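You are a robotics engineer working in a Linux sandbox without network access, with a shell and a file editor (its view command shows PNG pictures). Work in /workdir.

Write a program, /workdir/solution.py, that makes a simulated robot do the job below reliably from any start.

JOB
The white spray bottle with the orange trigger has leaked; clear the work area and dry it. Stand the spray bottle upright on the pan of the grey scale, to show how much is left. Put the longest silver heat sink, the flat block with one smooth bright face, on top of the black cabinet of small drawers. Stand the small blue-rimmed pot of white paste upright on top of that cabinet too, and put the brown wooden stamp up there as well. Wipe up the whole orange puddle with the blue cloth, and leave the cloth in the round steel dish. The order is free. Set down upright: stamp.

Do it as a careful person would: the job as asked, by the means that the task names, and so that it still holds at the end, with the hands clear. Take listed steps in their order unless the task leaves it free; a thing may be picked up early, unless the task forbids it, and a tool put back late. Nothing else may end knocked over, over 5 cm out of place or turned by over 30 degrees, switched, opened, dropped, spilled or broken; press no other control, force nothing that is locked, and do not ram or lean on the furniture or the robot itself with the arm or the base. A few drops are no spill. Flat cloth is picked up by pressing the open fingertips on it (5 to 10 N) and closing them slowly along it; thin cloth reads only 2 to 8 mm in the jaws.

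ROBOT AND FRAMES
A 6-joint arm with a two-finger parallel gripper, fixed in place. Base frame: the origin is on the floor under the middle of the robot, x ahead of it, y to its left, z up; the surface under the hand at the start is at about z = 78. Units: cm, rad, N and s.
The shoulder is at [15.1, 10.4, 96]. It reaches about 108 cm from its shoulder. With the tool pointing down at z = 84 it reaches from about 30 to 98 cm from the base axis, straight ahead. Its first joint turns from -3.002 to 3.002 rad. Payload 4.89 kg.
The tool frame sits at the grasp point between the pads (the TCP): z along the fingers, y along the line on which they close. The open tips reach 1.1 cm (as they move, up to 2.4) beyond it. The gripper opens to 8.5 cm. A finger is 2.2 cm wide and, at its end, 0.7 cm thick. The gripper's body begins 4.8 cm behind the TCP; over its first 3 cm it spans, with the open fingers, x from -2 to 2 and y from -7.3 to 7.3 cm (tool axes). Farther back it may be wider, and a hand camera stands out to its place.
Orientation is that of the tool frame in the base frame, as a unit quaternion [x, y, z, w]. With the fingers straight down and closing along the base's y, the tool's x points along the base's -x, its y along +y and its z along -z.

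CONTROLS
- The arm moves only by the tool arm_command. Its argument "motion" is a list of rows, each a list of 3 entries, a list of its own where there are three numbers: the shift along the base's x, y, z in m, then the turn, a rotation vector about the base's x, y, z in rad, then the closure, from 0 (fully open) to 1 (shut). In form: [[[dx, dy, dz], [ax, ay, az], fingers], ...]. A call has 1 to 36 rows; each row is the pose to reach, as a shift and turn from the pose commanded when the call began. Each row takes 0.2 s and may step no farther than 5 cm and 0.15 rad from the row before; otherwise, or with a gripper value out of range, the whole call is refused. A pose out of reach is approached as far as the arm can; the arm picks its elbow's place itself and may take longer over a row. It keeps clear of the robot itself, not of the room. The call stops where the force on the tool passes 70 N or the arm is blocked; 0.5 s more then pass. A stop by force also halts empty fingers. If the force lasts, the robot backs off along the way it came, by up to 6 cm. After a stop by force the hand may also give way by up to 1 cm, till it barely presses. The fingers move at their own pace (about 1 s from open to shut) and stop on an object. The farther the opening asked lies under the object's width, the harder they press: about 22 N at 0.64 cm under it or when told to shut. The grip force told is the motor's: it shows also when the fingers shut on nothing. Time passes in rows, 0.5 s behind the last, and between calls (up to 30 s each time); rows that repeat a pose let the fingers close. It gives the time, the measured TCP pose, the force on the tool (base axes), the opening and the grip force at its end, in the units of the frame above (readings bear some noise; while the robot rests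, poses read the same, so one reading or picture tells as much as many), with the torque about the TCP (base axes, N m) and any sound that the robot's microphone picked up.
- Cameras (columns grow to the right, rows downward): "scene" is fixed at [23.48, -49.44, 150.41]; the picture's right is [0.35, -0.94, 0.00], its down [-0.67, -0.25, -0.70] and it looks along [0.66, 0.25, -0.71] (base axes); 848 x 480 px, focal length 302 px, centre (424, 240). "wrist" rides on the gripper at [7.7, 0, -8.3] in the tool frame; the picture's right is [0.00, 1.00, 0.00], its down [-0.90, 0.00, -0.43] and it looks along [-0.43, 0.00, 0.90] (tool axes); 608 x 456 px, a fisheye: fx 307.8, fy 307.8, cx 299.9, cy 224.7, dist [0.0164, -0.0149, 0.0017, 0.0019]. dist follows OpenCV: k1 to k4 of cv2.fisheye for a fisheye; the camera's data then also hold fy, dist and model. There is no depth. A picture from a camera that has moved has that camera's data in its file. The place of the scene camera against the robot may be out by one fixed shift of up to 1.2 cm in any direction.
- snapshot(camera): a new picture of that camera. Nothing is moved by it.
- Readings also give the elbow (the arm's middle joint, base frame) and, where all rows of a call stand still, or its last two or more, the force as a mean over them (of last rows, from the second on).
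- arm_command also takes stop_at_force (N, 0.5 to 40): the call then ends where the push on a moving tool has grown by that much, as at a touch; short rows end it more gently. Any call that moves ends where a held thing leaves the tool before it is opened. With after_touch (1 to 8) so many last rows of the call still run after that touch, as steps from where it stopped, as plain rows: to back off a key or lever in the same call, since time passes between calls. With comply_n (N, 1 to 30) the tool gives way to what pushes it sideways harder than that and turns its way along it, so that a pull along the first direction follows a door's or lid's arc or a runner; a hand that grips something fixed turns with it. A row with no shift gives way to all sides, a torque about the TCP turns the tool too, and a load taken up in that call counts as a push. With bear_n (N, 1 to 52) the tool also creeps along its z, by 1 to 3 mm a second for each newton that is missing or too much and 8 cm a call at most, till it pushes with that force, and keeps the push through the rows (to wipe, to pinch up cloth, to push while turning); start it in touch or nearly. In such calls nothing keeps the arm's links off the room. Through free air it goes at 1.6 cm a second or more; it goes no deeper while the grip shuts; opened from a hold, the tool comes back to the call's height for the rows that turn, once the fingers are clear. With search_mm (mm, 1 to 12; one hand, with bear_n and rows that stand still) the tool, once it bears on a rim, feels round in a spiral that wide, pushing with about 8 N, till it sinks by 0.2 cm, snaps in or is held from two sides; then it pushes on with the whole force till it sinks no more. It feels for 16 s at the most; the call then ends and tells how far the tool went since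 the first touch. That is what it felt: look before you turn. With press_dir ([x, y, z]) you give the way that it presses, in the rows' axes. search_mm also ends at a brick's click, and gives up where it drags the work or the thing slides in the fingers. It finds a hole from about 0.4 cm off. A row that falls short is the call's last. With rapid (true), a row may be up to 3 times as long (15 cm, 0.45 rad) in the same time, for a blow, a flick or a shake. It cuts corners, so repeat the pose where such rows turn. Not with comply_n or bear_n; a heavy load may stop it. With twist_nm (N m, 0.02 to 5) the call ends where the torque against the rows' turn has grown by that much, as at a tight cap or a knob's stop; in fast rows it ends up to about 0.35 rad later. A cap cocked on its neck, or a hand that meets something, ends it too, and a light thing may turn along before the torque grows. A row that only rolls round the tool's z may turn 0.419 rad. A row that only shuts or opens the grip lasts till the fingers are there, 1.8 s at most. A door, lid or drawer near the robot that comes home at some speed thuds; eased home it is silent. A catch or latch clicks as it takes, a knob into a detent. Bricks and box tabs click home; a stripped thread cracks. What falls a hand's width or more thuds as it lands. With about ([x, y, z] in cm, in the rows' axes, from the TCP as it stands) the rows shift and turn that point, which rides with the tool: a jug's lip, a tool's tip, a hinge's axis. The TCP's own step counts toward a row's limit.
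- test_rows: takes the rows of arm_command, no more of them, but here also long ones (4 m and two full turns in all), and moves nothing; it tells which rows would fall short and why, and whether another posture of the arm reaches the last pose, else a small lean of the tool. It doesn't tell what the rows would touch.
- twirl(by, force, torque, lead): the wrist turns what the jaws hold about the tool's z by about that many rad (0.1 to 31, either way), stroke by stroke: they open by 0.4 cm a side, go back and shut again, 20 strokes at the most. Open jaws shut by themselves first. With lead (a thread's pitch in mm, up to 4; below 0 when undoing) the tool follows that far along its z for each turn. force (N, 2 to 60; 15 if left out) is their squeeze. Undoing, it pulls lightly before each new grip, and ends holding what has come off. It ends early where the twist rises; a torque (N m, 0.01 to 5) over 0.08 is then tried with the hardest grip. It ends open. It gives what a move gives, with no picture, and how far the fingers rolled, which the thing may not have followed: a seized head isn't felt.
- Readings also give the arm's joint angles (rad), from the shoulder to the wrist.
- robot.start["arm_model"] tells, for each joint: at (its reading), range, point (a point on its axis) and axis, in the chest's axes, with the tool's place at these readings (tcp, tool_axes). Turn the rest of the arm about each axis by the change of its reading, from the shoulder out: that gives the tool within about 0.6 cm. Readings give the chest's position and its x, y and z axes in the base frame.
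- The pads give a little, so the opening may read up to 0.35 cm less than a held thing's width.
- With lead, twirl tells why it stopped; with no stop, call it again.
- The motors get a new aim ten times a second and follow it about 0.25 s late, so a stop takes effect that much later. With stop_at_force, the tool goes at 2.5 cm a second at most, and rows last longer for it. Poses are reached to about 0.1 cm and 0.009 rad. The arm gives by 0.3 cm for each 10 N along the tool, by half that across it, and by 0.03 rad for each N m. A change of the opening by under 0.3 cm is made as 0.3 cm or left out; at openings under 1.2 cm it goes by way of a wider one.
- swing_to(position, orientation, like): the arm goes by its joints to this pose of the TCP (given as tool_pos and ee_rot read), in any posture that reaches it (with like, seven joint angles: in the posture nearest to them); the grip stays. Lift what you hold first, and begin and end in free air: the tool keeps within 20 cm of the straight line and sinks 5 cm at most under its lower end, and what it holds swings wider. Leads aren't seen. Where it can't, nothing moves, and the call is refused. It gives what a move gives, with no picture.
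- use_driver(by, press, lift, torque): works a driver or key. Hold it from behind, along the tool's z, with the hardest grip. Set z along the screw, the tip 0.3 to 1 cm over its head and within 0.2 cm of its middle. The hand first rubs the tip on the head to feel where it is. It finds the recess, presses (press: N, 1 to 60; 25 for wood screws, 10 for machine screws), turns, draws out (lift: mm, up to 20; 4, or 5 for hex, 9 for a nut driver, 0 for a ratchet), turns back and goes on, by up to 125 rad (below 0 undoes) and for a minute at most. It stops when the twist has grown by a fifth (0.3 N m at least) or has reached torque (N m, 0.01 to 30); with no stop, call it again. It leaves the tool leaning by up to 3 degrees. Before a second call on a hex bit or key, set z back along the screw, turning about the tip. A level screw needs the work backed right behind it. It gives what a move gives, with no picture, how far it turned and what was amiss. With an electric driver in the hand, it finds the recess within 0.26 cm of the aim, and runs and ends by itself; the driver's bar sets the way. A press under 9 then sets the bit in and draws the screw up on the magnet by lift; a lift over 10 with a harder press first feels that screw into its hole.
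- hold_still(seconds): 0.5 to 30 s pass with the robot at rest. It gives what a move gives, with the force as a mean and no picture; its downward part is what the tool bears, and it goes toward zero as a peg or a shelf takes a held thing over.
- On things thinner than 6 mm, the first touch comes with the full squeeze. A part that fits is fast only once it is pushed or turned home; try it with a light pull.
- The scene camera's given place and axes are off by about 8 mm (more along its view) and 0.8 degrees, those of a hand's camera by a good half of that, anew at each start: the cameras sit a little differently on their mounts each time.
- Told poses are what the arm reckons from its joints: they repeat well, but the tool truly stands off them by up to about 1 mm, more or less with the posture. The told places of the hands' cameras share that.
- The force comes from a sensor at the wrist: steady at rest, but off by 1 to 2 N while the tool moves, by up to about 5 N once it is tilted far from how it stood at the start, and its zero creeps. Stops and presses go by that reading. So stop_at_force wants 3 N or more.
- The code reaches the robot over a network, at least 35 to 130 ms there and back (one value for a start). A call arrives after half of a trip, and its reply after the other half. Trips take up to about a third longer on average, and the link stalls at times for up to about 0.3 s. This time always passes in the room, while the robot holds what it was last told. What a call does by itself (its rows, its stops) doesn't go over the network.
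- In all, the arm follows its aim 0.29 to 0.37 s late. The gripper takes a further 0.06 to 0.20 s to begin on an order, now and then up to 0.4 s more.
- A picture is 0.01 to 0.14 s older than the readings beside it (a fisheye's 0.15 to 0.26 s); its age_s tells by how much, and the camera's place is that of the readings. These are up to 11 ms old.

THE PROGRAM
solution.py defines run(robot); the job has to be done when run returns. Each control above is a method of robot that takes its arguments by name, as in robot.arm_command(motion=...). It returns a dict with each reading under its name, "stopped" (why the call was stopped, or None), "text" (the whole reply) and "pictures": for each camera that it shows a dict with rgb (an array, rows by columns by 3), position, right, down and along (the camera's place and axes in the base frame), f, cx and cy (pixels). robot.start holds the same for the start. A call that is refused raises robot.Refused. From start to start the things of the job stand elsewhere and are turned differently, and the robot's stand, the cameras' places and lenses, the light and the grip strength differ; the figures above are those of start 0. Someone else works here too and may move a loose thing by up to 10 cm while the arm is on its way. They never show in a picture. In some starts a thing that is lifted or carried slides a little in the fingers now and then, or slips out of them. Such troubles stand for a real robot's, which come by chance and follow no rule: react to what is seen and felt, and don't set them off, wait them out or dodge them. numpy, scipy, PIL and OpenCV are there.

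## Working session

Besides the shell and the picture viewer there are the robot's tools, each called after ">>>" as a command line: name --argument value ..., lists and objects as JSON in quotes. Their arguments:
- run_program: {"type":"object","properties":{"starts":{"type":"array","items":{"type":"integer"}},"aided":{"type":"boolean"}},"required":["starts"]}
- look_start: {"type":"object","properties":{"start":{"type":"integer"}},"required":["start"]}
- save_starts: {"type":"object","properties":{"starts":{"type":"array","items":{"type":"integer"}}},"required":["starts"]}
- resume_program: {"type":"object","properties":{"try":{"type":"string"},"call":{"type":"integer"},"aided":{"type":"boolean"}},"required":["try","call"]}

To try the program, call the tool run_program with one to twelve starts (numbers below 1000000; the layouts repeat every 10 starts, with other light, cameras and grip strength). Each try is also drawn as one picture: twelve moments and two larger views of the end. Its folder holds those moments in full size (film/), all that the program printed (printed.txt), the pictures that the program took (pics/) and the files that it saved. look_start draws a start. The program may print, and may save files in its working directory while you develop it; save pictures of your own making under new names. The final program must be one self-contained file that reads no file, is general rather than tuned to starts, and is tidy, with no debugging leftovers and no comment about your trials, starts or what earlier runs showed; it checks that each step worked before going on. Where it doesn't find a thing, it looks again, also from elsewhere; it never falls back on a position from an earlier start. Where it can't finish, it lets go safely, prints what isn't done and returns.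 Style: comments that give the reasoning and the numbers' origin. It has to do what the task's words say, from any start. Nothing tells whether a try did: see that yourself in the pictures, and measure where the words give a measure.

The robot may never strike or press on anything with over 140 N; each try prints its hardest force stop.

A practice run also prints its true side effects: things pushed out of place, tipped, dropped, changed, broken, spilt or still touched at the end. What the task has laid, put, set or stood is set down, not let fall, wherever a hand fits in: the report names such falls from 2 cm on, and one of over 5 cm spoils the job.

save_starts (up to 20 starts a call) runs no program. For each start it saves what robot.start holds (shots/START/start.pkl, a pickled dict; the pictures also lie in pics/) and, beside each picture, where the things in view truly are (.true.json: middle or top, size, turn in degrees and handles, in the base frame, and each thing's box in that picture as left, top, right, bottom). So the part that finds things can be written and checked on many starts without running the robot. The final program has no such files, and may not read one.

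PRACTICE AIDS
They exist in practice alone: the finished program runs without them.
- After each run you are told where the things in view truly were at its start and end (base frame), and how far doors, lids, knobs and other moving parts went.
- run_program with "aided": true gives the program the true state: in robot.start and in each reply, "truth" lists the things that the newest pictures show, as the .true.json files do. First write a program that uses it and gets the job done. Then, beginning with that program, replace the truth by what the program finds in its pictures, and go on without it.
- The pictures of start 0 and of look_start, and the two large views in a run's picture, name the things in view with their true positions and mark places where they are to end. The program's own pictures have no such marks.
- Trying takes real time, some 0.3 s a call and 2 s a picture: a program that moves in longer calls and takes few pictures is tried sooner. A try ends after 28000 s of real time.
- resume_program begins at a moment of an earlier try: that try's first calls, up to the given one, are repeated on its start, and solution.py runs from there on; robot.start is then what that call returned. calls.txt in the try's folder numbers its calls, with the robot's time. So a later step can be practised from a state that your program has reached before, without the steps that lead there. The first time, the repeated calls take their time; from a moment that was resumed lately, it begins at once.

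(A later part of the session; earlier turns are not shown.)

>>> run_program --starts '[142,143,144,145,146,147,148,149,150,151]'

```text
start 142: the program ran to its end; ended at 450 s after 234 calls; force stops 0; side effects: none; picture: runs/028_start142/film.png
truly, at the start (base frame, cm): bench cleaner bottle middle [31.4, -16.7, 89.2], turned -46.0 degrees; parts scale pan top [61.8, -36.0, 79.8], turned -90.0 degrees; long heat sink middle [48.4, -17.3, 79.4], turned 163.0 degrees; small parts cabinet top top [84.0, 2.0, 108.0], turned -90.0 degrees; thermal paste pot middle [65.0, 20.6, 79.7], turned -136.0 degrees; rubber stamp middle [63.5, 34.5, 81.3], turned -90.0 degrees; microfibre cloth middle [38.1, 34.9, 78.3], its own corners [[21.6, 51.8, 78.3], [21.3, 19.5, 78.4], [53.6, 18.7, 78.3], [53.8, 51.0, 78.5]], 100% lying open; steel dish middle [31.6, -39.0, 80.5], turned -86.0 degrees; bench cleaner bottle trigger middle [29.3, -14.5, 96.0], turned to -0.0 degrees (shut 0.0, open 20.0)
truly, at the end (base frame, cm): bench cleaner bottle middle [60.3, -36.2, 91.0], turned 0.0 degrees; parts scale pan top [61.8, -36.0, 79.8], turned -90.0 degrees; long heat sink middle [83.8, 2.0, 109.4], turned 180.0 degrees; small parts cabinet top top [84.0, 2.0, 108.0], turned -90.0 degrees; thermal paste pot middle [83.4, -11.0, 109.7], turned -136.0 degrees; rubber stamp middle [83.3, 15.1, 111.3], turned -93.0 degrees; microfibre cloth middle [32.4, -38.2, 81.6], its own corners [[26.9, -38.3, 79.2], [31.3, -40.9, 78.6], [31.9, -38.8, 78.7], [32.9, -33.1, 78.3]], 16% lying open; steel dish middle [31.6, -39.3, 80.5], turned -86.0 degrees; top third small parts cabinet drawer middle [83.5, -2.9, 102.8], slid to 0.0 (shut 0.0, open 12.5); top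 second small parts cabinet drawer middle [83.5, 6.8, 102.8], slid to 0.0 (shut 0.0, open 12.5); top right small parts cabinet drawer middle [83.5, -12.6, 102.8], slid to 0.0 (shut 0.0, open 12.5); top left small parts cabinet drawer middle [83.5, 16.5, 102.8], slid to 0.0 (shut 0.0, open 12.5); second third small parts cabinet drawer middle [83.5, -2.9, 95.5], slid to 0.0 (shut 0.0, open 12.5); second second small parts cabinet drawer middle [83.5, 6.8, 95.5], slid to 0.0 (shut 0.0, open 12.5); second right small parts cabinet drawer middle [83.5, -12.6, 95.5], slid to 0.0 (shut 0.0, open 12.5); small heat sink middle [61.0, -3.5, 80.9], turned -98.0 degrees
truly, parts that move: bench cleaner bottle trigger turns from 0 (shut) to 20 (open) degrees: -0 at the start, -0 to -0 on the way, -0 at the end; desk fan vanes turns from 0 (shut) to 180 (open) degrees: 0 at the start, 0 to 0 on the way, 0 at the end; top left small parts cabinet drawer slides from 0 (shut) to 125 (open) mm: 0 at the start, 0 to 0 on the way, 0 at the end; top second small parts cabinet drawer slides from 0 (shut) to 125 (open) mm: 0 at the start, 0 to 0 on the way, 0 at the end; second left small parts cabinet drawer slides from 0 (shut) to 125 (open) mm: 0 at the start, 0 to 0 on the way, 0 at the end; second second small parts cabinet drawer slides from 0 (shut) to 125 (open) mm: 0 at the start, 0 to 0 on the way, 0 at the end; third left small parts cabinet drawer slides from 0 (shut) to 125 (open) mm: 0 at the start, 0 to 0 on the way, 0 at the end; top third small parts cabinet drawer slides from 0 (shut) to 125 (open) mm: 0 at the start, 0 to 0 on the way, 0 at the end
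The job is done.

start 143: the program ran to its end; ended at 541 s after 280 calls; force stops 0; side effects: none; picture: runs/028_start143/film.png
truly, at the start (base frame, cm): bench cleaner bottle middle [42.8, -23.4, 89.2], turned 37.0 degrees; parts scale pan top [71.8, -41.0, 79.8], turned -90.0 degrees; long heat sink middle [41.0, -9.5, 79.4], turned 102.0 degrees; small parts cabinet top top [94.0, -3.0, 108.0], turned -90.0 degrees; thermal paste pot middle [82.5, 9.4, 79.7], turned -92.0 degrees; rubber stamp middle [73.5, 29.5, 81.3], turned -90.0 degrees; microfibre cloth middle [48.1, 29.9, 78.3], its own corners [[31.6, 46.9, 78.3], [31.3, 14.5, 78.4], [63.6, 13.7, 78.3], [63.8, 46.0, 78.5]], 100% lying open; steel dish middle [42.5, -46.9, 80.5], turned -170.0 degrees; bench cleaner bottle trigger middle [40.4, -25.2, 96.0], turned to -0.0 degrees (shut 0.0, open 20.0)
truly, at the end (base frame, cm): bench cleaner bottle middle [70.4, -41.2, 91.0], turned 1.0 degrees; parts scale pan top [71.8, -41.0, 79.8], turned -90.0 degrees; long heat sink middle [93.4, -2.8, 109.4], turned -180.0 degrees; small parts cabinet top top [94.0, -3.0, 108.0], turned -90.0 degrees; thermal paste pot middle [93.3, -15.8, 109.7], turned -91.0 degrees; rubber stamp middle [93.2, 10.2, 111.3], turned -106.0 degrees; microfibre cloth middle [42.2, -46.7, 81.7], its own corners [[44.1, -50.8, 78.7], [40.8, -49.1, 78.6], [44.9, -46.9, 78.7], [40.9, -47.3, 78.6]], 12% lying open; steel dish middle [42.5, -46.9, 80.5], turned -170.0 degrees; top second small parts cabinet drawer middle [93.5, 1.8, 102.8], slid to 0.0 (shut 0.0, open 12.5); top third small parts cabinet drawer middle [93.5, -7.9, 102.8], slid to 0.0 (shut 0.0, open 12.5); top left small parts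 cabinet drawer middle [93.5, 11.5, 102.8], slid to 0.0 (shut 0.0, open 12.5)
truly, parts that move: bench cleaner bottle trigger turns from 0 (shut) to 20 (open) degrees: -0 at the start, -0 to -0 on the way, -0 at the end; desk fan vanes turns from 0 (shut) to 180 (open) degrees: 0 at the start, 0 to 0 on the way, 0 at the end; top left small parts cabinet drawer slides from 0 (shut) to 125 (open) mm: 0 at the start, 0 to 0 on the way, 0 at the end; second left small parts cabinet drawer slides from 0 (shut) to 125 (open) mm: 0 at the start, 0 to 0 on the way, 0 at the end; top second small parts cabinet drawer slides from 0 (shut) to 125 (open) mm: 0 at the start, 0 to 0 on the way, 0 at the end; top third small parts cabinet drawer slides from 0 (shut) to 125 (open) mm: 0 at the start, 0 to 0 on the way, 0 at the end; top right small parts cabinet drawer slides from 0 (shut) to 125 (open) mm: 0 at the start, 0 to 0 on the way, 0 at the end; second second small parts cabinet drawer slides from 0 (shut) to 125 (open) mm: 0 at the start, 0 to 0 on the way, 0 at the end
The job is done.

start 144: the program ran to its end; ended at 471 s after 234 calls; force stops 0; side effects: none; picture: runs/028_start144/film.png
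truly, at the start (base frame, cm): bench cleaner bottle middle [45.9, -17.8, 89.2], turned 80.0 degrees; parts scale pan top [71.8, -36.0, 79.8], turned -90.0 degrees; long heat sink middle [37.0, -13.2, 79.4], turned -97.0 degrees; small parts cabinet top top [94.0, 2.0, 108.0], turned -90.0 degrees; thermal paste pot middle [76.5, 16.9, 79.7], turned -55.0 degrees; rubber stamp middle [73.5, 34.5, 81.3], turned -90.0 degrees; microfibre cloth middle [48.1, 34.9, 78.3], its own corners [[31.6, 51.8, 78.3], [31.3, 19.5, 78.4], [63.6, 18.7, 78.3], [63.8, 50.9, 78.5]], 100% lying open; steel dish middle [45.0, -33.7, 80.5], turned -116.0 degrees
truly, at the end (base frame, cm): bench cleaner bottle middle [70.6, -36.1, 91.0], turned 0.0 degrees; parts scale pan top [71.8, -36.0, 79.8], turned -90.0 degrees; long heat sink middle [93.9, 2.1, 109.4], turned -180.0 degrees; small parts cabinet top top [94.0, 2.0, 108.0], turned -90.0 degrees; thermal paste pot middle [93.5, -10.8, 109.7], turned -54.0 degrees; rubber stamp middle [93.2, 15.1, 111.3], turned -105.0 degrees; microfibre cloth middle [45.0, -33.6, 81.9], its own corners [[44.9, -38.8, 79.9], [45.0, -36.3, 78.7], [40.7, -34.4, 80.1], [47.0, -29.0, 80.3]], 12% lying open; steel dish middle [45.0, -33.7, 80.5], turned -116.0 degrees; top third small parts cabinet drawer middle [93.5, -2.9, 102.8], slid to 0.0 (shut 0.0, open 12.5); top second small parts cabinet drawer middle [93.5, 6.8, 102.8], slid to 0.0 (shut 0.0, open 12.5)
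truly, parts that move: bench cleaner bottle trigger turns from 0 (shut) to 20 (open) degrees: -0 at the start, -0 to -0 on the way, -0 at the end; desk fan vanes turns from 0 (shut) to 180 (open) degrees: 0 at the start, 0 to 0 on the way, 0 at the end; top left small parts cabinet drawer slides from 0 (shut) to 125 (open) mm: 0 at the start, 0 to 0 on the way, 0 at the end; top second small parts cabinet drawer slides from 0 (shut) to 125 (open) mm: 0 at the start, 0 to 0 on the way, 0 at the end; second left small parts cabinet drawer slides from 0 (shut) to 125 (open) mm: 0 at the start, 0 to 0 on the way, 0 at the end; top third small parts cabinet drawer slides from 0 (shut) to 125 (open) mm: 0 at the start, 0 to 0 on the way, 0 at the end; top right small parts cabinet drawer slides from 0 (shut) to 125 (open) mm: 0 at the start, 0 to 0 on the way, 0 at the end; second third small parts cabinet drawer slides from 0 (shut) to 125 (open) mm: 0 at the start, 0 to 0 on the way, 0 at the end
The job is done.

start 145: the program ran to its end; ended at 538 s after 294 calls; force stops 0; side effects: none; picture: runs/028_start145/film.png
truly, at the start (base frame, cm): bench cleaner bottle middle [40.9, -24.2, 89.2], turned -3.0 degrees; parts scale pan top [71.8, -41.0, 79.8], turned -90.0 degrees; long heat sink middle [59.9, -19.3, 79.4], turned -94.0 degrees; small parts cabinet top top [94.0, -3.0, 108.0], turned -90.0 degrees; thermal paste pot middle [72.9, 20.3, 79.7], turned 104.0 degrees; rubber stamp middle [73.5, 29.5, 81.3], turned -90.0 degrees; microfibre cloth middle [48.1, 29.9, 78.3], its own corners [[31.6, 46.8, 78.3], [31.3, 14.5, 78.4], [63.6, 13.7, 78.3], [63.8, 45.9, 78.5]], 100% lying open; steel dish middle [48.0, -44.4, 80.5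], turned -24.0 degrees; bench cleaner bottle trigger middle [37.9, -24.0, 96.0], turned to -0.0 degrees (shut 0.0, open 20.0)
truly, at the end (base frame, cm): bench cleaner bottle middle [70.5, -41.0, 91.0], turned 0.0 degrees; parts scale pan top [71.8, -41.0, 79.8], turned -90.0 degrees; long heat sink middle [93.6, -3.1, 109.4], turned -180.0 degrees; thermal paste pot middle [93.4, -16.1, 109.7], turned 108.0 degrees; rubber stamp middle [93.2, 9.9, 111.3], turned -93.0 degrees; microfibre cloth middle [48.4, -44.2, 81.8], its own corners [[45.8, -45.1, 78.7], [48.5, -46.6, 78.6], [50.8, -44.3, 78.7], [44.6, -41.5, 78.7]], 13% lying open; steel dish middle [48.0, -44.4, 80.5], turned -24.0 degrees; top second small parts cabinet drawer middle [93.5, 1.8, 102.8], slid to 0.0 (shut 0.0, open 12.5); top third small parts cabinet drawer middle [93.5, -7.9, 102.8], slid to 0.0 (shut 0.0, open 12.5)
truly, parts that move: bench cleaner bottle trigger turns from 0 (shut) to 20 (open) degrees: -0 at the start, -0 to -0 on the way, -0 at the end; desk fan vanes turns from 0 (shut) to 180 (open) degrees: 0 at the start, 0 to 0 on the way, 0 at the end; top left small parts cabinet drawer slides from 0 (shut) to 125 (open) mm: 0 at the start, 0 to 0 on the way, 0 at the end; second left small parts cabinet drawer slides from 0 (shut) to 125 (open) mm: 0 at the start, 0 to 0 on the way, 0 at the end; top second small parts cabinet drawer slides from 0 (shut) to 125 (open) mm: 0 at the start, 0 to 0 on the way, 0 at the end; top third small parts cabinet drawer slides from 0 (shut) to 125 (open) mm: 0 at the start, 0 to 0 on the way, 0 at the end; top right small parts cabinet drawer slides from 0 (shut) to 125 (open) mm: 0 at the start, 0 to 0 on the way, 0 at the end; second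 second small parts cabinet drawer slides from 0 (shut) to 125 (open) mm: 0 at the start, 0 to 0 on the way, 0 at the end
The job is done.

start 146: the program ran to its end; ended at 454 s after 234 calls; force stops 0; side effects: none; picture: runs/028_start146/film.png
truly, at the start (base frame, cm): bench cleaner bottle middle [42.4, -14.2, 89.2], turned -107.0 degrees; parts scale pan top [71.8, -36.0, 79.8], turned -90.0 degrees; long heat sink middle [61.3, -4.3, 79.4], turned -86.0 degrees; small parts cabinet top top [94.0, 2.0, 108.0], turned -90.0 degrees; thermal paste pot middle [80.1, 7.1, 79.7], turned -20.0 degrees; rubber stamp middle [73.5, 34.5, 81.3], turned -90.0 degrees; microfibre cloth middle [48.1, 34.9, 78.3], its own corners [[31.6, 51.8, 78.3], [31.3, 19.5, 78.4], [63.6, 18.7, 78.3], [63.8, 50.9, 78.5]], 100% lying open; steel dish middle [42.2, -42.3, 80.5], turned 118.0 degrees
truly, at the end (base frame, cm): bench cleaner bottle middle [72.6, -36.0, 91.0], turned -180.0 degrees; parts scale pan top [71.8, -36.0, 79.8], turned -90.0 degrees; long heat sink middle [93.9, 1.9, 109.4], turned 0.0 degrees; small parts cabinet top top [94.0, 2.0, 108.0], turned -90.0 degrees; thermal paste pot middle [93.6, -11.1, 109.7], turned -23.0 degrees; rubber stamp middle [93.6, 14.8, 111.3], turned -107.0 degrees; microfibre cloth middle [42.3, -41.8, 81.7], its own corners [[38.5, -41.7, 78.7], [45.0, -45.5, 78.6], [41.9, -41.0, 81.1], [45.3, -38.2, 79.4]], 12% lying open; steel dish middle [42.2, -41.9, 80.5], turned 118.0 degrees; top third small parts cabinet drawer middle [93.5, -2.9, 102.8], slid to 0.0 (shut 0.0, open 12.5); top second small parts cabinet drawer middle [93.5, 6.8, 102.8], slid to 0.0 (shut 0.0, open 12.5)
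truly, parts that move: bench cleaner bottle trigger turns from 0 (shut) to 20 (open) degrees: -0 at the start, -0 to -0 on the way, -0 at the end; desk fan vanes turns from 0 (shut) to 180 (open) degrees: 0 at the start, 0 to 0 on the way, 0 at the end; top left small parts cabinet drawer slides from 0 (shut) to 125 (open) mm: 0 at the start, 0 to 0 on the way, 0 at the end; top second small parts cabinet drawer slides from 0 (shut) to 125 (open) mm: 0 at the start, 0 to 0 on the way, 0 at the end; second left small parts cabinet drawer slides from 0 (shut) to 125 (open) mm: 0 at the start, 0 to 0 on the way, 0 at the end; top third small parts cabinet drawer slides from 0 (shut) to 125 (open) mm: 0 at the start, 0 to 0 on the way, 0 at the end; top right small parts cabinet drawer slides from 0 (shut) to 125 (open) mm: 0 at the start, 0 to 0 on the way, 0 at the end; second third small parts cabinet drawer slides from 0 (shut) to 125 (open) mm: 0 at the start, 0 to 0 on the way, 0 at the end
The job is done.

start 147: the program ran to its end; ended at 1835 s after 1073 calls; force stops 0; side effects: long sink tipped; picture: runs/028_start147/film.png
truly, at the start (base frame, cm): bench cleaner bottle middle [31.1, -19.6, 89.2], turned 58.0 degrees; parts scale pan top [61.8, -36.0, 79.8], turned -90.0 degrees; long heat sink middle [43.6, -22.1, 79.4], turned 168.0 degrees; small parts cabinet top top [84.0, 2.0, 108.0], turned -90.0 degrees; thermal paste pot middle [39.1, 14.4, 79.7], turned 7.0 degrees; rubber stamp middle [63.5, 34.5, 81.3], turned -90.0 degrees; microfibre cloth middle [38.1, 34.9, 78.3], its own corners [[21.6, 51.8, 78.3], [21.3, 19.5, 78.4], [53.6, 18.7, 78.3], [53.8, 51.0, 78.5]], 100% lying open; steel dish middle [33.7, -42.1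, 80.5], turned -154.0 degrees
truly, at the end (base frame, cm): bench cleaner bottle middle [60.3, -36.1, 91.0], turned 0.0 degrees; parts scale pan top [61.8, -36.0, 79.8], turned -90.0 degrees; long heat sink middle [53.3, 3.3, 83.5], turned 42.0 degrees; small parts cabinet top top [84.0, 2.0, 108.0], turned -90.0 degrees; thermal paste pot middle [83.3, -11.0, 109.7], turned 22.0 degrees; rubber stamp middle [83.2, 15.0, 111.3], turned -94.0 degrees; microfibre cloth middle [33.9, -42.1, 81.9], its own corners [[37.4, -42.7, 78.7], [35.6, -45.2, 79.4], [34.6, -44.4, 78.6], [33.5, -39.6, 78.6]], 13% lying open; steel dish middle [33.7, -42.1, 80.5], turned -154.0 degrees; top third small parts cabinet drawer middle [83.5, -2.9, 102.8], slid to 0.0 (shut 0.0, open 12.5); top second small parts cabinet drawer middle [83.5, 6.8, 102.8], slid to 0.0 (shut 0.0, open 12.5); top right small parts cabinet drawer middle [83.5, -12.6, 102.8], slid to 0.0 (shut 0.0, open 12.5); top left small parts cabinet drawer middle [83.5, 16.5, 102.8], slid to 0.0 (shut 0.0, open 12.5); second third small parts cabinet drawer middle [83.5, -2.9, 95.5], slid to 0.0 (shut 0.0, open 12.5); second second small parts cabinet drawer middle [83.5, 6.8, 95.5], slid to 0.0 (shut 0.0, open 12.5); second right small parts cabinet drawer middle [83.5, -12.6, 95.5], slid to 0.0 (shut 0.0, open 12.5); small heat sink middle [61.0, -3.5, 80.9], turned -98.0 degrees
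truly, parts that move: bench cleaner bottle trigger turns from 0 (shut) to 20 (open) degrees: -0 at the start, -0 to -0 on the way, -0 at the end; desk fan vanes turns from 0 (shut) to 180 (open) degrees: 0 at the start, 0 to 0 on the way, 0 at the end; top left small parts cabinet drawer slides from 0 (shut) to 125 (open) mm: 0 at the start, 0 to 0 on the way, 0 at the end; top second small parts cabinet drawer slides from 0 (shut) to 125 (open) mm: 0 at the start, 0 to 0 on the way, 0 at the end; second left small parts cabinet drawer slides from 0 (shut) to 125 (open) mm: 0 at the start, 0 to 0 on the way, 0 at the end; second second small parts cabinet drawer slides from 0 (shut) to 125 (open) mm: 0 at the start, 0 to 0 on the way, 0 at the end; third left small parts cabinet drawer slides from 0 (shut) to 125 (open) mm: 0 at the start, 0 to 0 on the way, 0 at the end; top third small parts cabinet drawer slides from 0 (shut) to 125 (open) mm: 0 at the start, 0 to 0 on the way, 0 at the end
Not done: the heat sink onto the cabinet (12 attempts didn't get it there)

start 148: the program ran to its end; ended at 655 s after 355 calls; force stops 0; side effects: none; picture: runs/028_start148/film.png
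truly, at the start (base frame, cm): bench cleaner bottle middle [33.8, -23.0, 89.2], turned 120.0 degrees; parts scale pan top [66.8, -31.0, 79.8], turned -90.0 degrees; long heat sink middle [56.1, -17.6, 79.4], turned -8.0 degrees; small parts cabinet top top [89.0, 7.0, 108.0], turned -90.0 degrees; thermal paste pot middle [74.4, 3.7, 79.7], turned 13.0 degrees; rubber stamp middle [68.5, 39.5, 81.3], turned -90.0 degrees; microfibre cloth middle [43.1, 39.9, 78.3], its own corners [[26.6, 56.8, 78.3], [26.3, 24.5, 78.4], [58.6, 23.7, 78.3], [58.8, 56.0, 78.5]], 100% lying open; steel dish middle [37.9, -39.2, 80.5], turned -163.0 degrees
truly, at the end (base frame, cm): bench cleaner bottle middle [67.6, -31.0, 91.0], turned -179.0 degrees; parts scale pan top [66.8, -31.0, 79.8], turned -90.0 degrees; long heat sink middle [88.8, 7.0, 109.4], turned 0.0 degrees; small parts cabinet top top [89.0, 7.0, 108.0], turned -90.0 degrees; thermal paste pot middle [88.3, -6.0, 109.7], turned 28.0 degrees; rubber stamp middle [88.2, 20.0, 111.3], turned -107.0 degrees; microfibre cloth middle [63.9, 57.5, 81.1], its own corners [[60.4, 55.9, 78.3], [62.2, 52.4, 79.9], [63.6, 55.4, 78.4], [65.9, 54.7, 78.2]], 16% lying open; steel dish middle [37.9, -39.2, 80.5], turned -163.0 degrees; top third small parts cabinet drawer middle [88.5, 2.1, 102.8], slid to 0.0 (shut 0.0, open 12.5); top right small parts cabinet drawer middle [88.5, -7.6, 102.8], slid to 0.0 (shut 0.0, open 12.5); top second small parts cabinet drawer middle [88.5, 11.8, 102.8], slid to 0.0 (shut 0.0, open 12.5); bench cleaner bottle trigger middle [70.6, -31.0, 97.8], turned to -0.0 degrees (shut 0.0, open 20.0); second third small parts cabinet drawer middle [88.5, 2.1, 95.5], slid to 0.0 (shut 0.0, open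 12.5); small heat sink middle [66.0, 1.5, 80.9], turned -98.0 degrees; second right small parts cabinet drawer middle [88.5, -7.6, 95.5], slid to 0.0 (shut 0.0, open 12.5); small heat sink middle [67.5, -5.0, 80.9], turned -84.0 degrees
truly, parts that move: bench cleaner bottle trigger turns from 0 (shut) to 20 (open) degrees: -0 at the start, -0 to -0 on the way, -0 at the end; top left small parts cabinet drawer slides from 0 (shut) to 125 (open) mm: 0 at the start, 0 to 0 on the way, 0 at the end; desk fan vanes turns from 0 (shut) to 180 (open) degrees: 0 at the start, 0 to 0 on the way, 0 at the end; top second small parts cabinet drawer slides from 0 (shut) to 125 (open) mm: 0 at the start, 0 to 0 on the way, 0 at the end; second left small parts cabinet drawer slides from 0 (shut) to 125 (open) mm: 0 at the start, 0 to 0 on the way, 0 at the end; second second small parts cabinet drawer slides from 0 (shut) to 125 (open) mm: 0 at the start, 0 to 0 on the way, 0 at the end; top third small parts cabinet drawer slides from 0 (shut) to 125 (open) mm: 0 at the start, 0 to 0 on the way, 0 at the end; third left small parts cabinet drawer slides from 0 (shut) to 125 (open) mm: 0 at the start, 0 to 0 on the way, 0 at the end
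Not done: the puddle wiped up and the cloth in the dish (it is out of reach)

start 149: the program ran to its end; ended at 515 s after 279 calls; force stops 0; side effects: none; picture: runs/028_start149/film.png
truly, at the start (base frame, cm): bench cleaner bottle middle [45.7, -16.0, 89.2], turned -21.0 degrees; parts scale pan top [71.8, -36.0, 79.8], turned -90.0 degrees; long heat sink middle [60.4, -15.0, 79.4], turned 34.0 degrees; small parts cabinet top top [94.0, 2.0, 108.0], turned -90.0 degrees; thermal paste pot middle [78.4, 8.1, 79.7], turned -148.0 degrees; rubber stamp middle [73.5, 34.5, 81.3], turned -90.0 degrees; microfibre cloth middle [48.1, 34.9, 78.3], its own corners [[31.6, 51.8, 78.3], [31.3, 19.5, 78.4], [63.6, 18.7, 78.3], [63.8, 50.9, 78.5]], 100% lying open; steel dish middle [45.8, -43.5, 80.5], turned 123.0 degrees; bench cleaner bottle trigger middle [42.8, -14.9, 96.0], turned to -0.0 degrees (shut 0.0, open 20.0)
truly, at the end (base frame, cm): bench cleaner bottle middle [70.5, -36.0, 91.0], turned 0.0 degrees; parts scale pan top [71.8, -36.0, 79.8], turned -90.0 degrees; long heat sink middle [93.5, 1.9, 109.4], turned 1.0 degrees; small parts cabinet top top [94.0, 2.0, 108.0], turned -90.0 degrees; thermal paste pot middle [93.3, -11.1, 109.7], turned -151.0 degrees; rubber stamp middle [93.0, 14.8, 111.3], turned -109.0 degrees; microfibre cloth middle [45.7, -43.4, 81.9], its own corners [[43.1, -44.3, 78.7], [44.1, -51.6, 84.1], [45.5, -44.7, 79.2], [45.6, -45.2, 78.8]], 12% lying open; steel dish middle [45.8, -43.5, 80.5], turned 123.0 degrees; top third small parts cabinet drawer middle [93.5, -2.9, 102.8], slid to 0.0 (shut 0.0, open 12.5); top second small parts cabinet drawer middle [93.5, 6.8, 102.8], slid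 to 0.0 (shut 0.0, open 12.5)
truly, parts that move: bench cleaner bottle trigger turns from 0 (shut) to 20 (open) degrees: -0 at the start, -0 to -0 on the way, -0 at the end; desk fan vanes turns from 0 (shut) to 180 (open) degrees: 0 at the start, 0 to 0 on the way, 0 at the end; top left small parts cabinet drawer slides from 0 (shut) to 125 (open) mm: 0 at the start, 0 to 0 on the way, 0 at the end; top second small parts cabinet drawer slides from 0 (shut) to 125 (open) mm: 0 at the start, 0 to 0 on the way, 0 at the end; second left small parts cabinet drawer slides from 0 (shut) to 125 (open) mm: 0 at the start, 0 to 0 on the way, 0 at the end; top third small parts cabinet drawer slides from 0 (shut) to 125 (open) mm: 0 at the start, 0 to 0 on the way, 0 at the end; top right small parts cabinet drawer slides from 0 (shut) to 125 (open) mm: 0 at the start, 0 to 0 on the way, 0 at the end; second third small parts cabinet drawer slides from 0 (shut) to 125 (open) mm: 0 at the start, 0 to 0 on the way, 0 at the end
The job is done.

start 150: the program ran to its end; ended at 451 s after 234 calls; force stops 0; side effects: none; picture: runs/028_start150/film.png
truly, at the start (base frame, cm): bench cleaner bottle middle [48.5, -5.0, 89.2], turned 47.0 degrees; parts scale pan top [71.8, -31.0, 79.8], turned -90.0 degrees; long heat sink middle [61.3, -5.5, 79.4], turned -5.0 degrees; small parts cabinet top top [94.0, 7.0, 108.0], turned -90.0 degrees; thermal paste pot middle [67.6, 14.6, 79.7], turned 129.0 degrees; rubber stamp middle [73.5, 39.5, 81.3], turned -90.0 degrees; microfibre cloth middle [48.1, 39.9, 78.3], its own corners [[31.6, 56.8, 78.3], [31.3, 24.5, 78.4], [63.6, 23.7, 78.3], [63.8, 55.9, 78.5]], 100% lying open; steel dish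 middle [40.9, -34.4, 80.5], turned -131.0 degrees; bench cleaner bottle trigger middle [46.4, -7.3, 96.0], turned to -0.0 degrees (shut 0.0, open 20.0)
truly, at the end (base frame, cm): bench cleaner bottle middle [70.5, -30.9, 91.0], turned 0.0 degrees; parts scale pan top [71.8, -31.0, 79.8], turned -90.0 degrees; long heat sink middle [93.8, 7.0, 109.4], turned 1.0 degrees; small parts cabinet top top [94.0, 7.0, 108.0], turned -90.0 degrees; thermal paste pot middle [93.3, -6.0, 109.7], turned 129.0 degrees; rubber stamp middle [93.3, 20.0, 111.3], turned -119.0 degrees; microfibre cloth middle [41.0, -34.3, 81.8], its own corners [[38.7, -32.0, 78.6], [36.1, -35.1, 79.3], [37.2, -33.8, 78.6], [40.4, -33.4, 79.6]], 11% lying open; steel dish middle [40.9, -34.4, 80.5], turned -131.0 degrees; bench cleaner bottle trigger middle [67.4, -30.9, 97.8], turned to -0.0 degrees (shut 0.0, open 20.0); top third small parts cabinet drawer middle [93.5, 2.1, 102.8], slid to 0.0 (shut 0.0, open 12.5); top right small parts cabinet drawer middle [93.5, -7.6, 102.8], slid to 0.0 (shut 0.0, open 12.5)
truly, parts that move: bench cleaner bottle trigger turns from 0 (shut) to 20 (open) degrees: -0 at the start, -0 to -0 on the way, -0 at the end; desk fan vanes turns from 0 (shut) to 180 (open) degrees: 0 at the start, 0 to 0 on the way, 0 at the end; top left small parts cabinet drawer slides from 0 (shut) to 125 (open) mm: 0 at the start, 0 to 0 on the way, 0 at the end; top second small parts cabinet drawer slides from 0 (shut) to 125 (open) mm: 0 at the start, 0 to 0 on the way, 0 at the end; second left small parts cabinet drawer slides from 0 (shut) to 125 (open) mm: 0 at the start, 0 to 0 on the way, 0 at the end; second second small parts cabinet drawer slides from 0 (shut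) to 125 (open) mm: 0 at the start, 0 to 0 on the way, 0 at the end; top third small parts cabinet drawer slides from 0 (shut) to 125 (open) mm: 0 at the start, 0 to 0 on the way, 0 at the end; top right small parts cabinet drawer slides from 0 (shut) to 125 (open) mm: 0 at the start, 0 to 0 on the way, 0 at the end
The job is done.

start 151: the program ran to its end; ended at 481 s after 247 calls; force stops 0; side effects: none; picture: runs/028_start151/film.png
truly, at the start (base frame, cm): bench cleaner bottle middle [41.5, -11.3, 89.2], turned -65.0 degrees; parts scale pan top [71.8, -36.0, 79.8], turned -90.0 degrees; long heat sink middle [53.5, -12.8, 79.4], turned 131.0 degrees; small parts cabinet top top [94.0, 2.0, 108.0], turned -90.0 degrees; thermal paste pot middle [82.4, 18.0, 79.7], turned -169.0 degrees; rubber stamp middle [73.5, 34.5, 81.3], turned -90.0 degrees; microfibre cloth middle [48.1, 34.9, 78.3], its own corners [[31.6, 51.8, 78.3], [31.3, 19.5, 78.4], [63.6, 18.7, 78.3], [63.8, 50.9, 78.5]], 100% lying open; steel dish middle [39.6, -42.0, 80.5], turned 101.0 degrees; bench cleaner bottle trigger middle [40.2, -8.6, 96.0], turned to -0.0 degrees (shut 0.0, open 20.0)
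truly, at the end (base frame, cm): bench cleaner bottle middle [70.4, -36.1, 91.0], turned 0.0 degrees; parts scale pan top [71.8, -36.0, 79.8], turned -90.0 degrees; long heat sink middle [93.7, 1.8, 109.4], turned -179.0 degrees; small parts cabinet top top [94.0, 2.0, 108.0], turned -90.0 degrees; thermal paste pot middle [93.4, -11.2, 109.7], turned -167.0 degrees; rubber stamp middle [93.1, 14.9, 111.3], turned -105.0 degrees; microfibre cloth middle [39.7, -41.9, 81.9], its own corners [[36.7, -45.8, 79.1], [40.3, -42.0, 78.6], [40.7, -41.4, 79.8], [42.7, -44.3, 78.6]], 13% lying open; steel dish middle [39.6, -42.0, 80.5], turned 101.0 degrees; top third small parts cabinet drawer middle [93.5, -2.9, 102.8], slid to 0.0 (shut 0.0, open 12.5); top second small parts cabinet drawer middle [93.5, 6.8, 102.8], slid to 0.0 (shut 0.0, open 12.5)
truly, parts that move: bench cleaner bottle trigger turns from 0 (shut) to 20 (open) degrees: -0 at the start, -0 to -0 on the way, -0 at the end; desk fan vanes turns from 0 (shut) to 180 (open) degrees: 0 at the start, 0 to 0 on the way, 0 at the end; top left small parts cabinet drawer slides from 0 (shut) to 125 (open) mm: 0 at the start, 0 to 0 on the way, 0 at the end; top second small parts cabinet drawer slides from 0 (shut) to 125 (open) mm: 0 at the start, 0 to 0 on the way, 0 at the end; second left small parts cabinet drawer slides from 0 (shut) to 125 (open) mm: 0 at the start, 0 to 0 on the way, 0 at the end; top third small parts cabinet drawer slides from 0 (shut) to 125 (open) mm: 0 at the start, 0 to 0 on the way, 0 at the end; top right small parts cabinet drawer slides from 0 (shut) to 125 (open) mm: 0 at the start, 0 to 0 on the way, 0 at the end; second third small parts cabinet drawer slides from 0 (shut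) to 125 (open) mm: 0 at the start, 0 to 0 on the way, 0 at the end
The job is done.
```

```bash
cd /workdir && ls && wc -l src/*.py && ls runs/028_start147 runs/028_start148 && cat runs/028_start147/printed.txt | head -50; cat runs/028_start148/printed.txt | head -50
```

```text
__pycache__
build.sh
chk.sh
dev.py
dishv.py
drops.py
dump.py
e1.py
e2.py
e3.py
e30.py
e31.py
e32.py
e33.py
ed.py
edit.py
ev.py
geo.py
lib0.py
lifts.py
mkexp.py
mont.py
pack.py
pics
rel.py
rp.py
runs
sec.py
shots
slips.py
solution.py
src
src_v1
start0
stats.py
t1.py
t10.py
t11.py
t2.py
t20.py
t21.py
t22.py
t23.py
t24.py
t25.py
t26.py
t27.py
t28.py
t29.py
t3.py
t30.py
t31.py
t32.py
t33.py
t34.py
t35.py
t36.py
t37.py
t38.py
t39.py
t4.py
t5.py
t6.py
t7.py
t8.py
t9.py
v
    71 src/aided.py
   259 src/arm.py
    54 src/calib.py
   207 src/cloth.py
    43 src/devwrap.py
    22 src/exp1.py
    66 src/exp2.py
    27 src/exp3.py
     8 src/exp4.py
    43 src/exp5.py
    12 src/exp6.py
    52 src/exp7.py
    70 src/exp8.py
    64 src/head.py
    14 src/head0.py
   274 src/job.py
    34 src/main.py
    17 src/main_cloth.py
    11 src/main_rigid.py
   267 src/scene.py
    42 src/stress.py
   414 src/vision.py
  2071 total
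runs/028_start147:
calls.txt
film
film.png
pics
printed.txt
solution.py

runs/028_start148:
calls.txt
film
film.png
pics
printed.txt
solution.py
Not done: the heat sink onto the cabinet (12 attempts didn't get it there)
Not done: the puddle wiped up and the cloth in the dish (it is out of reach)
```

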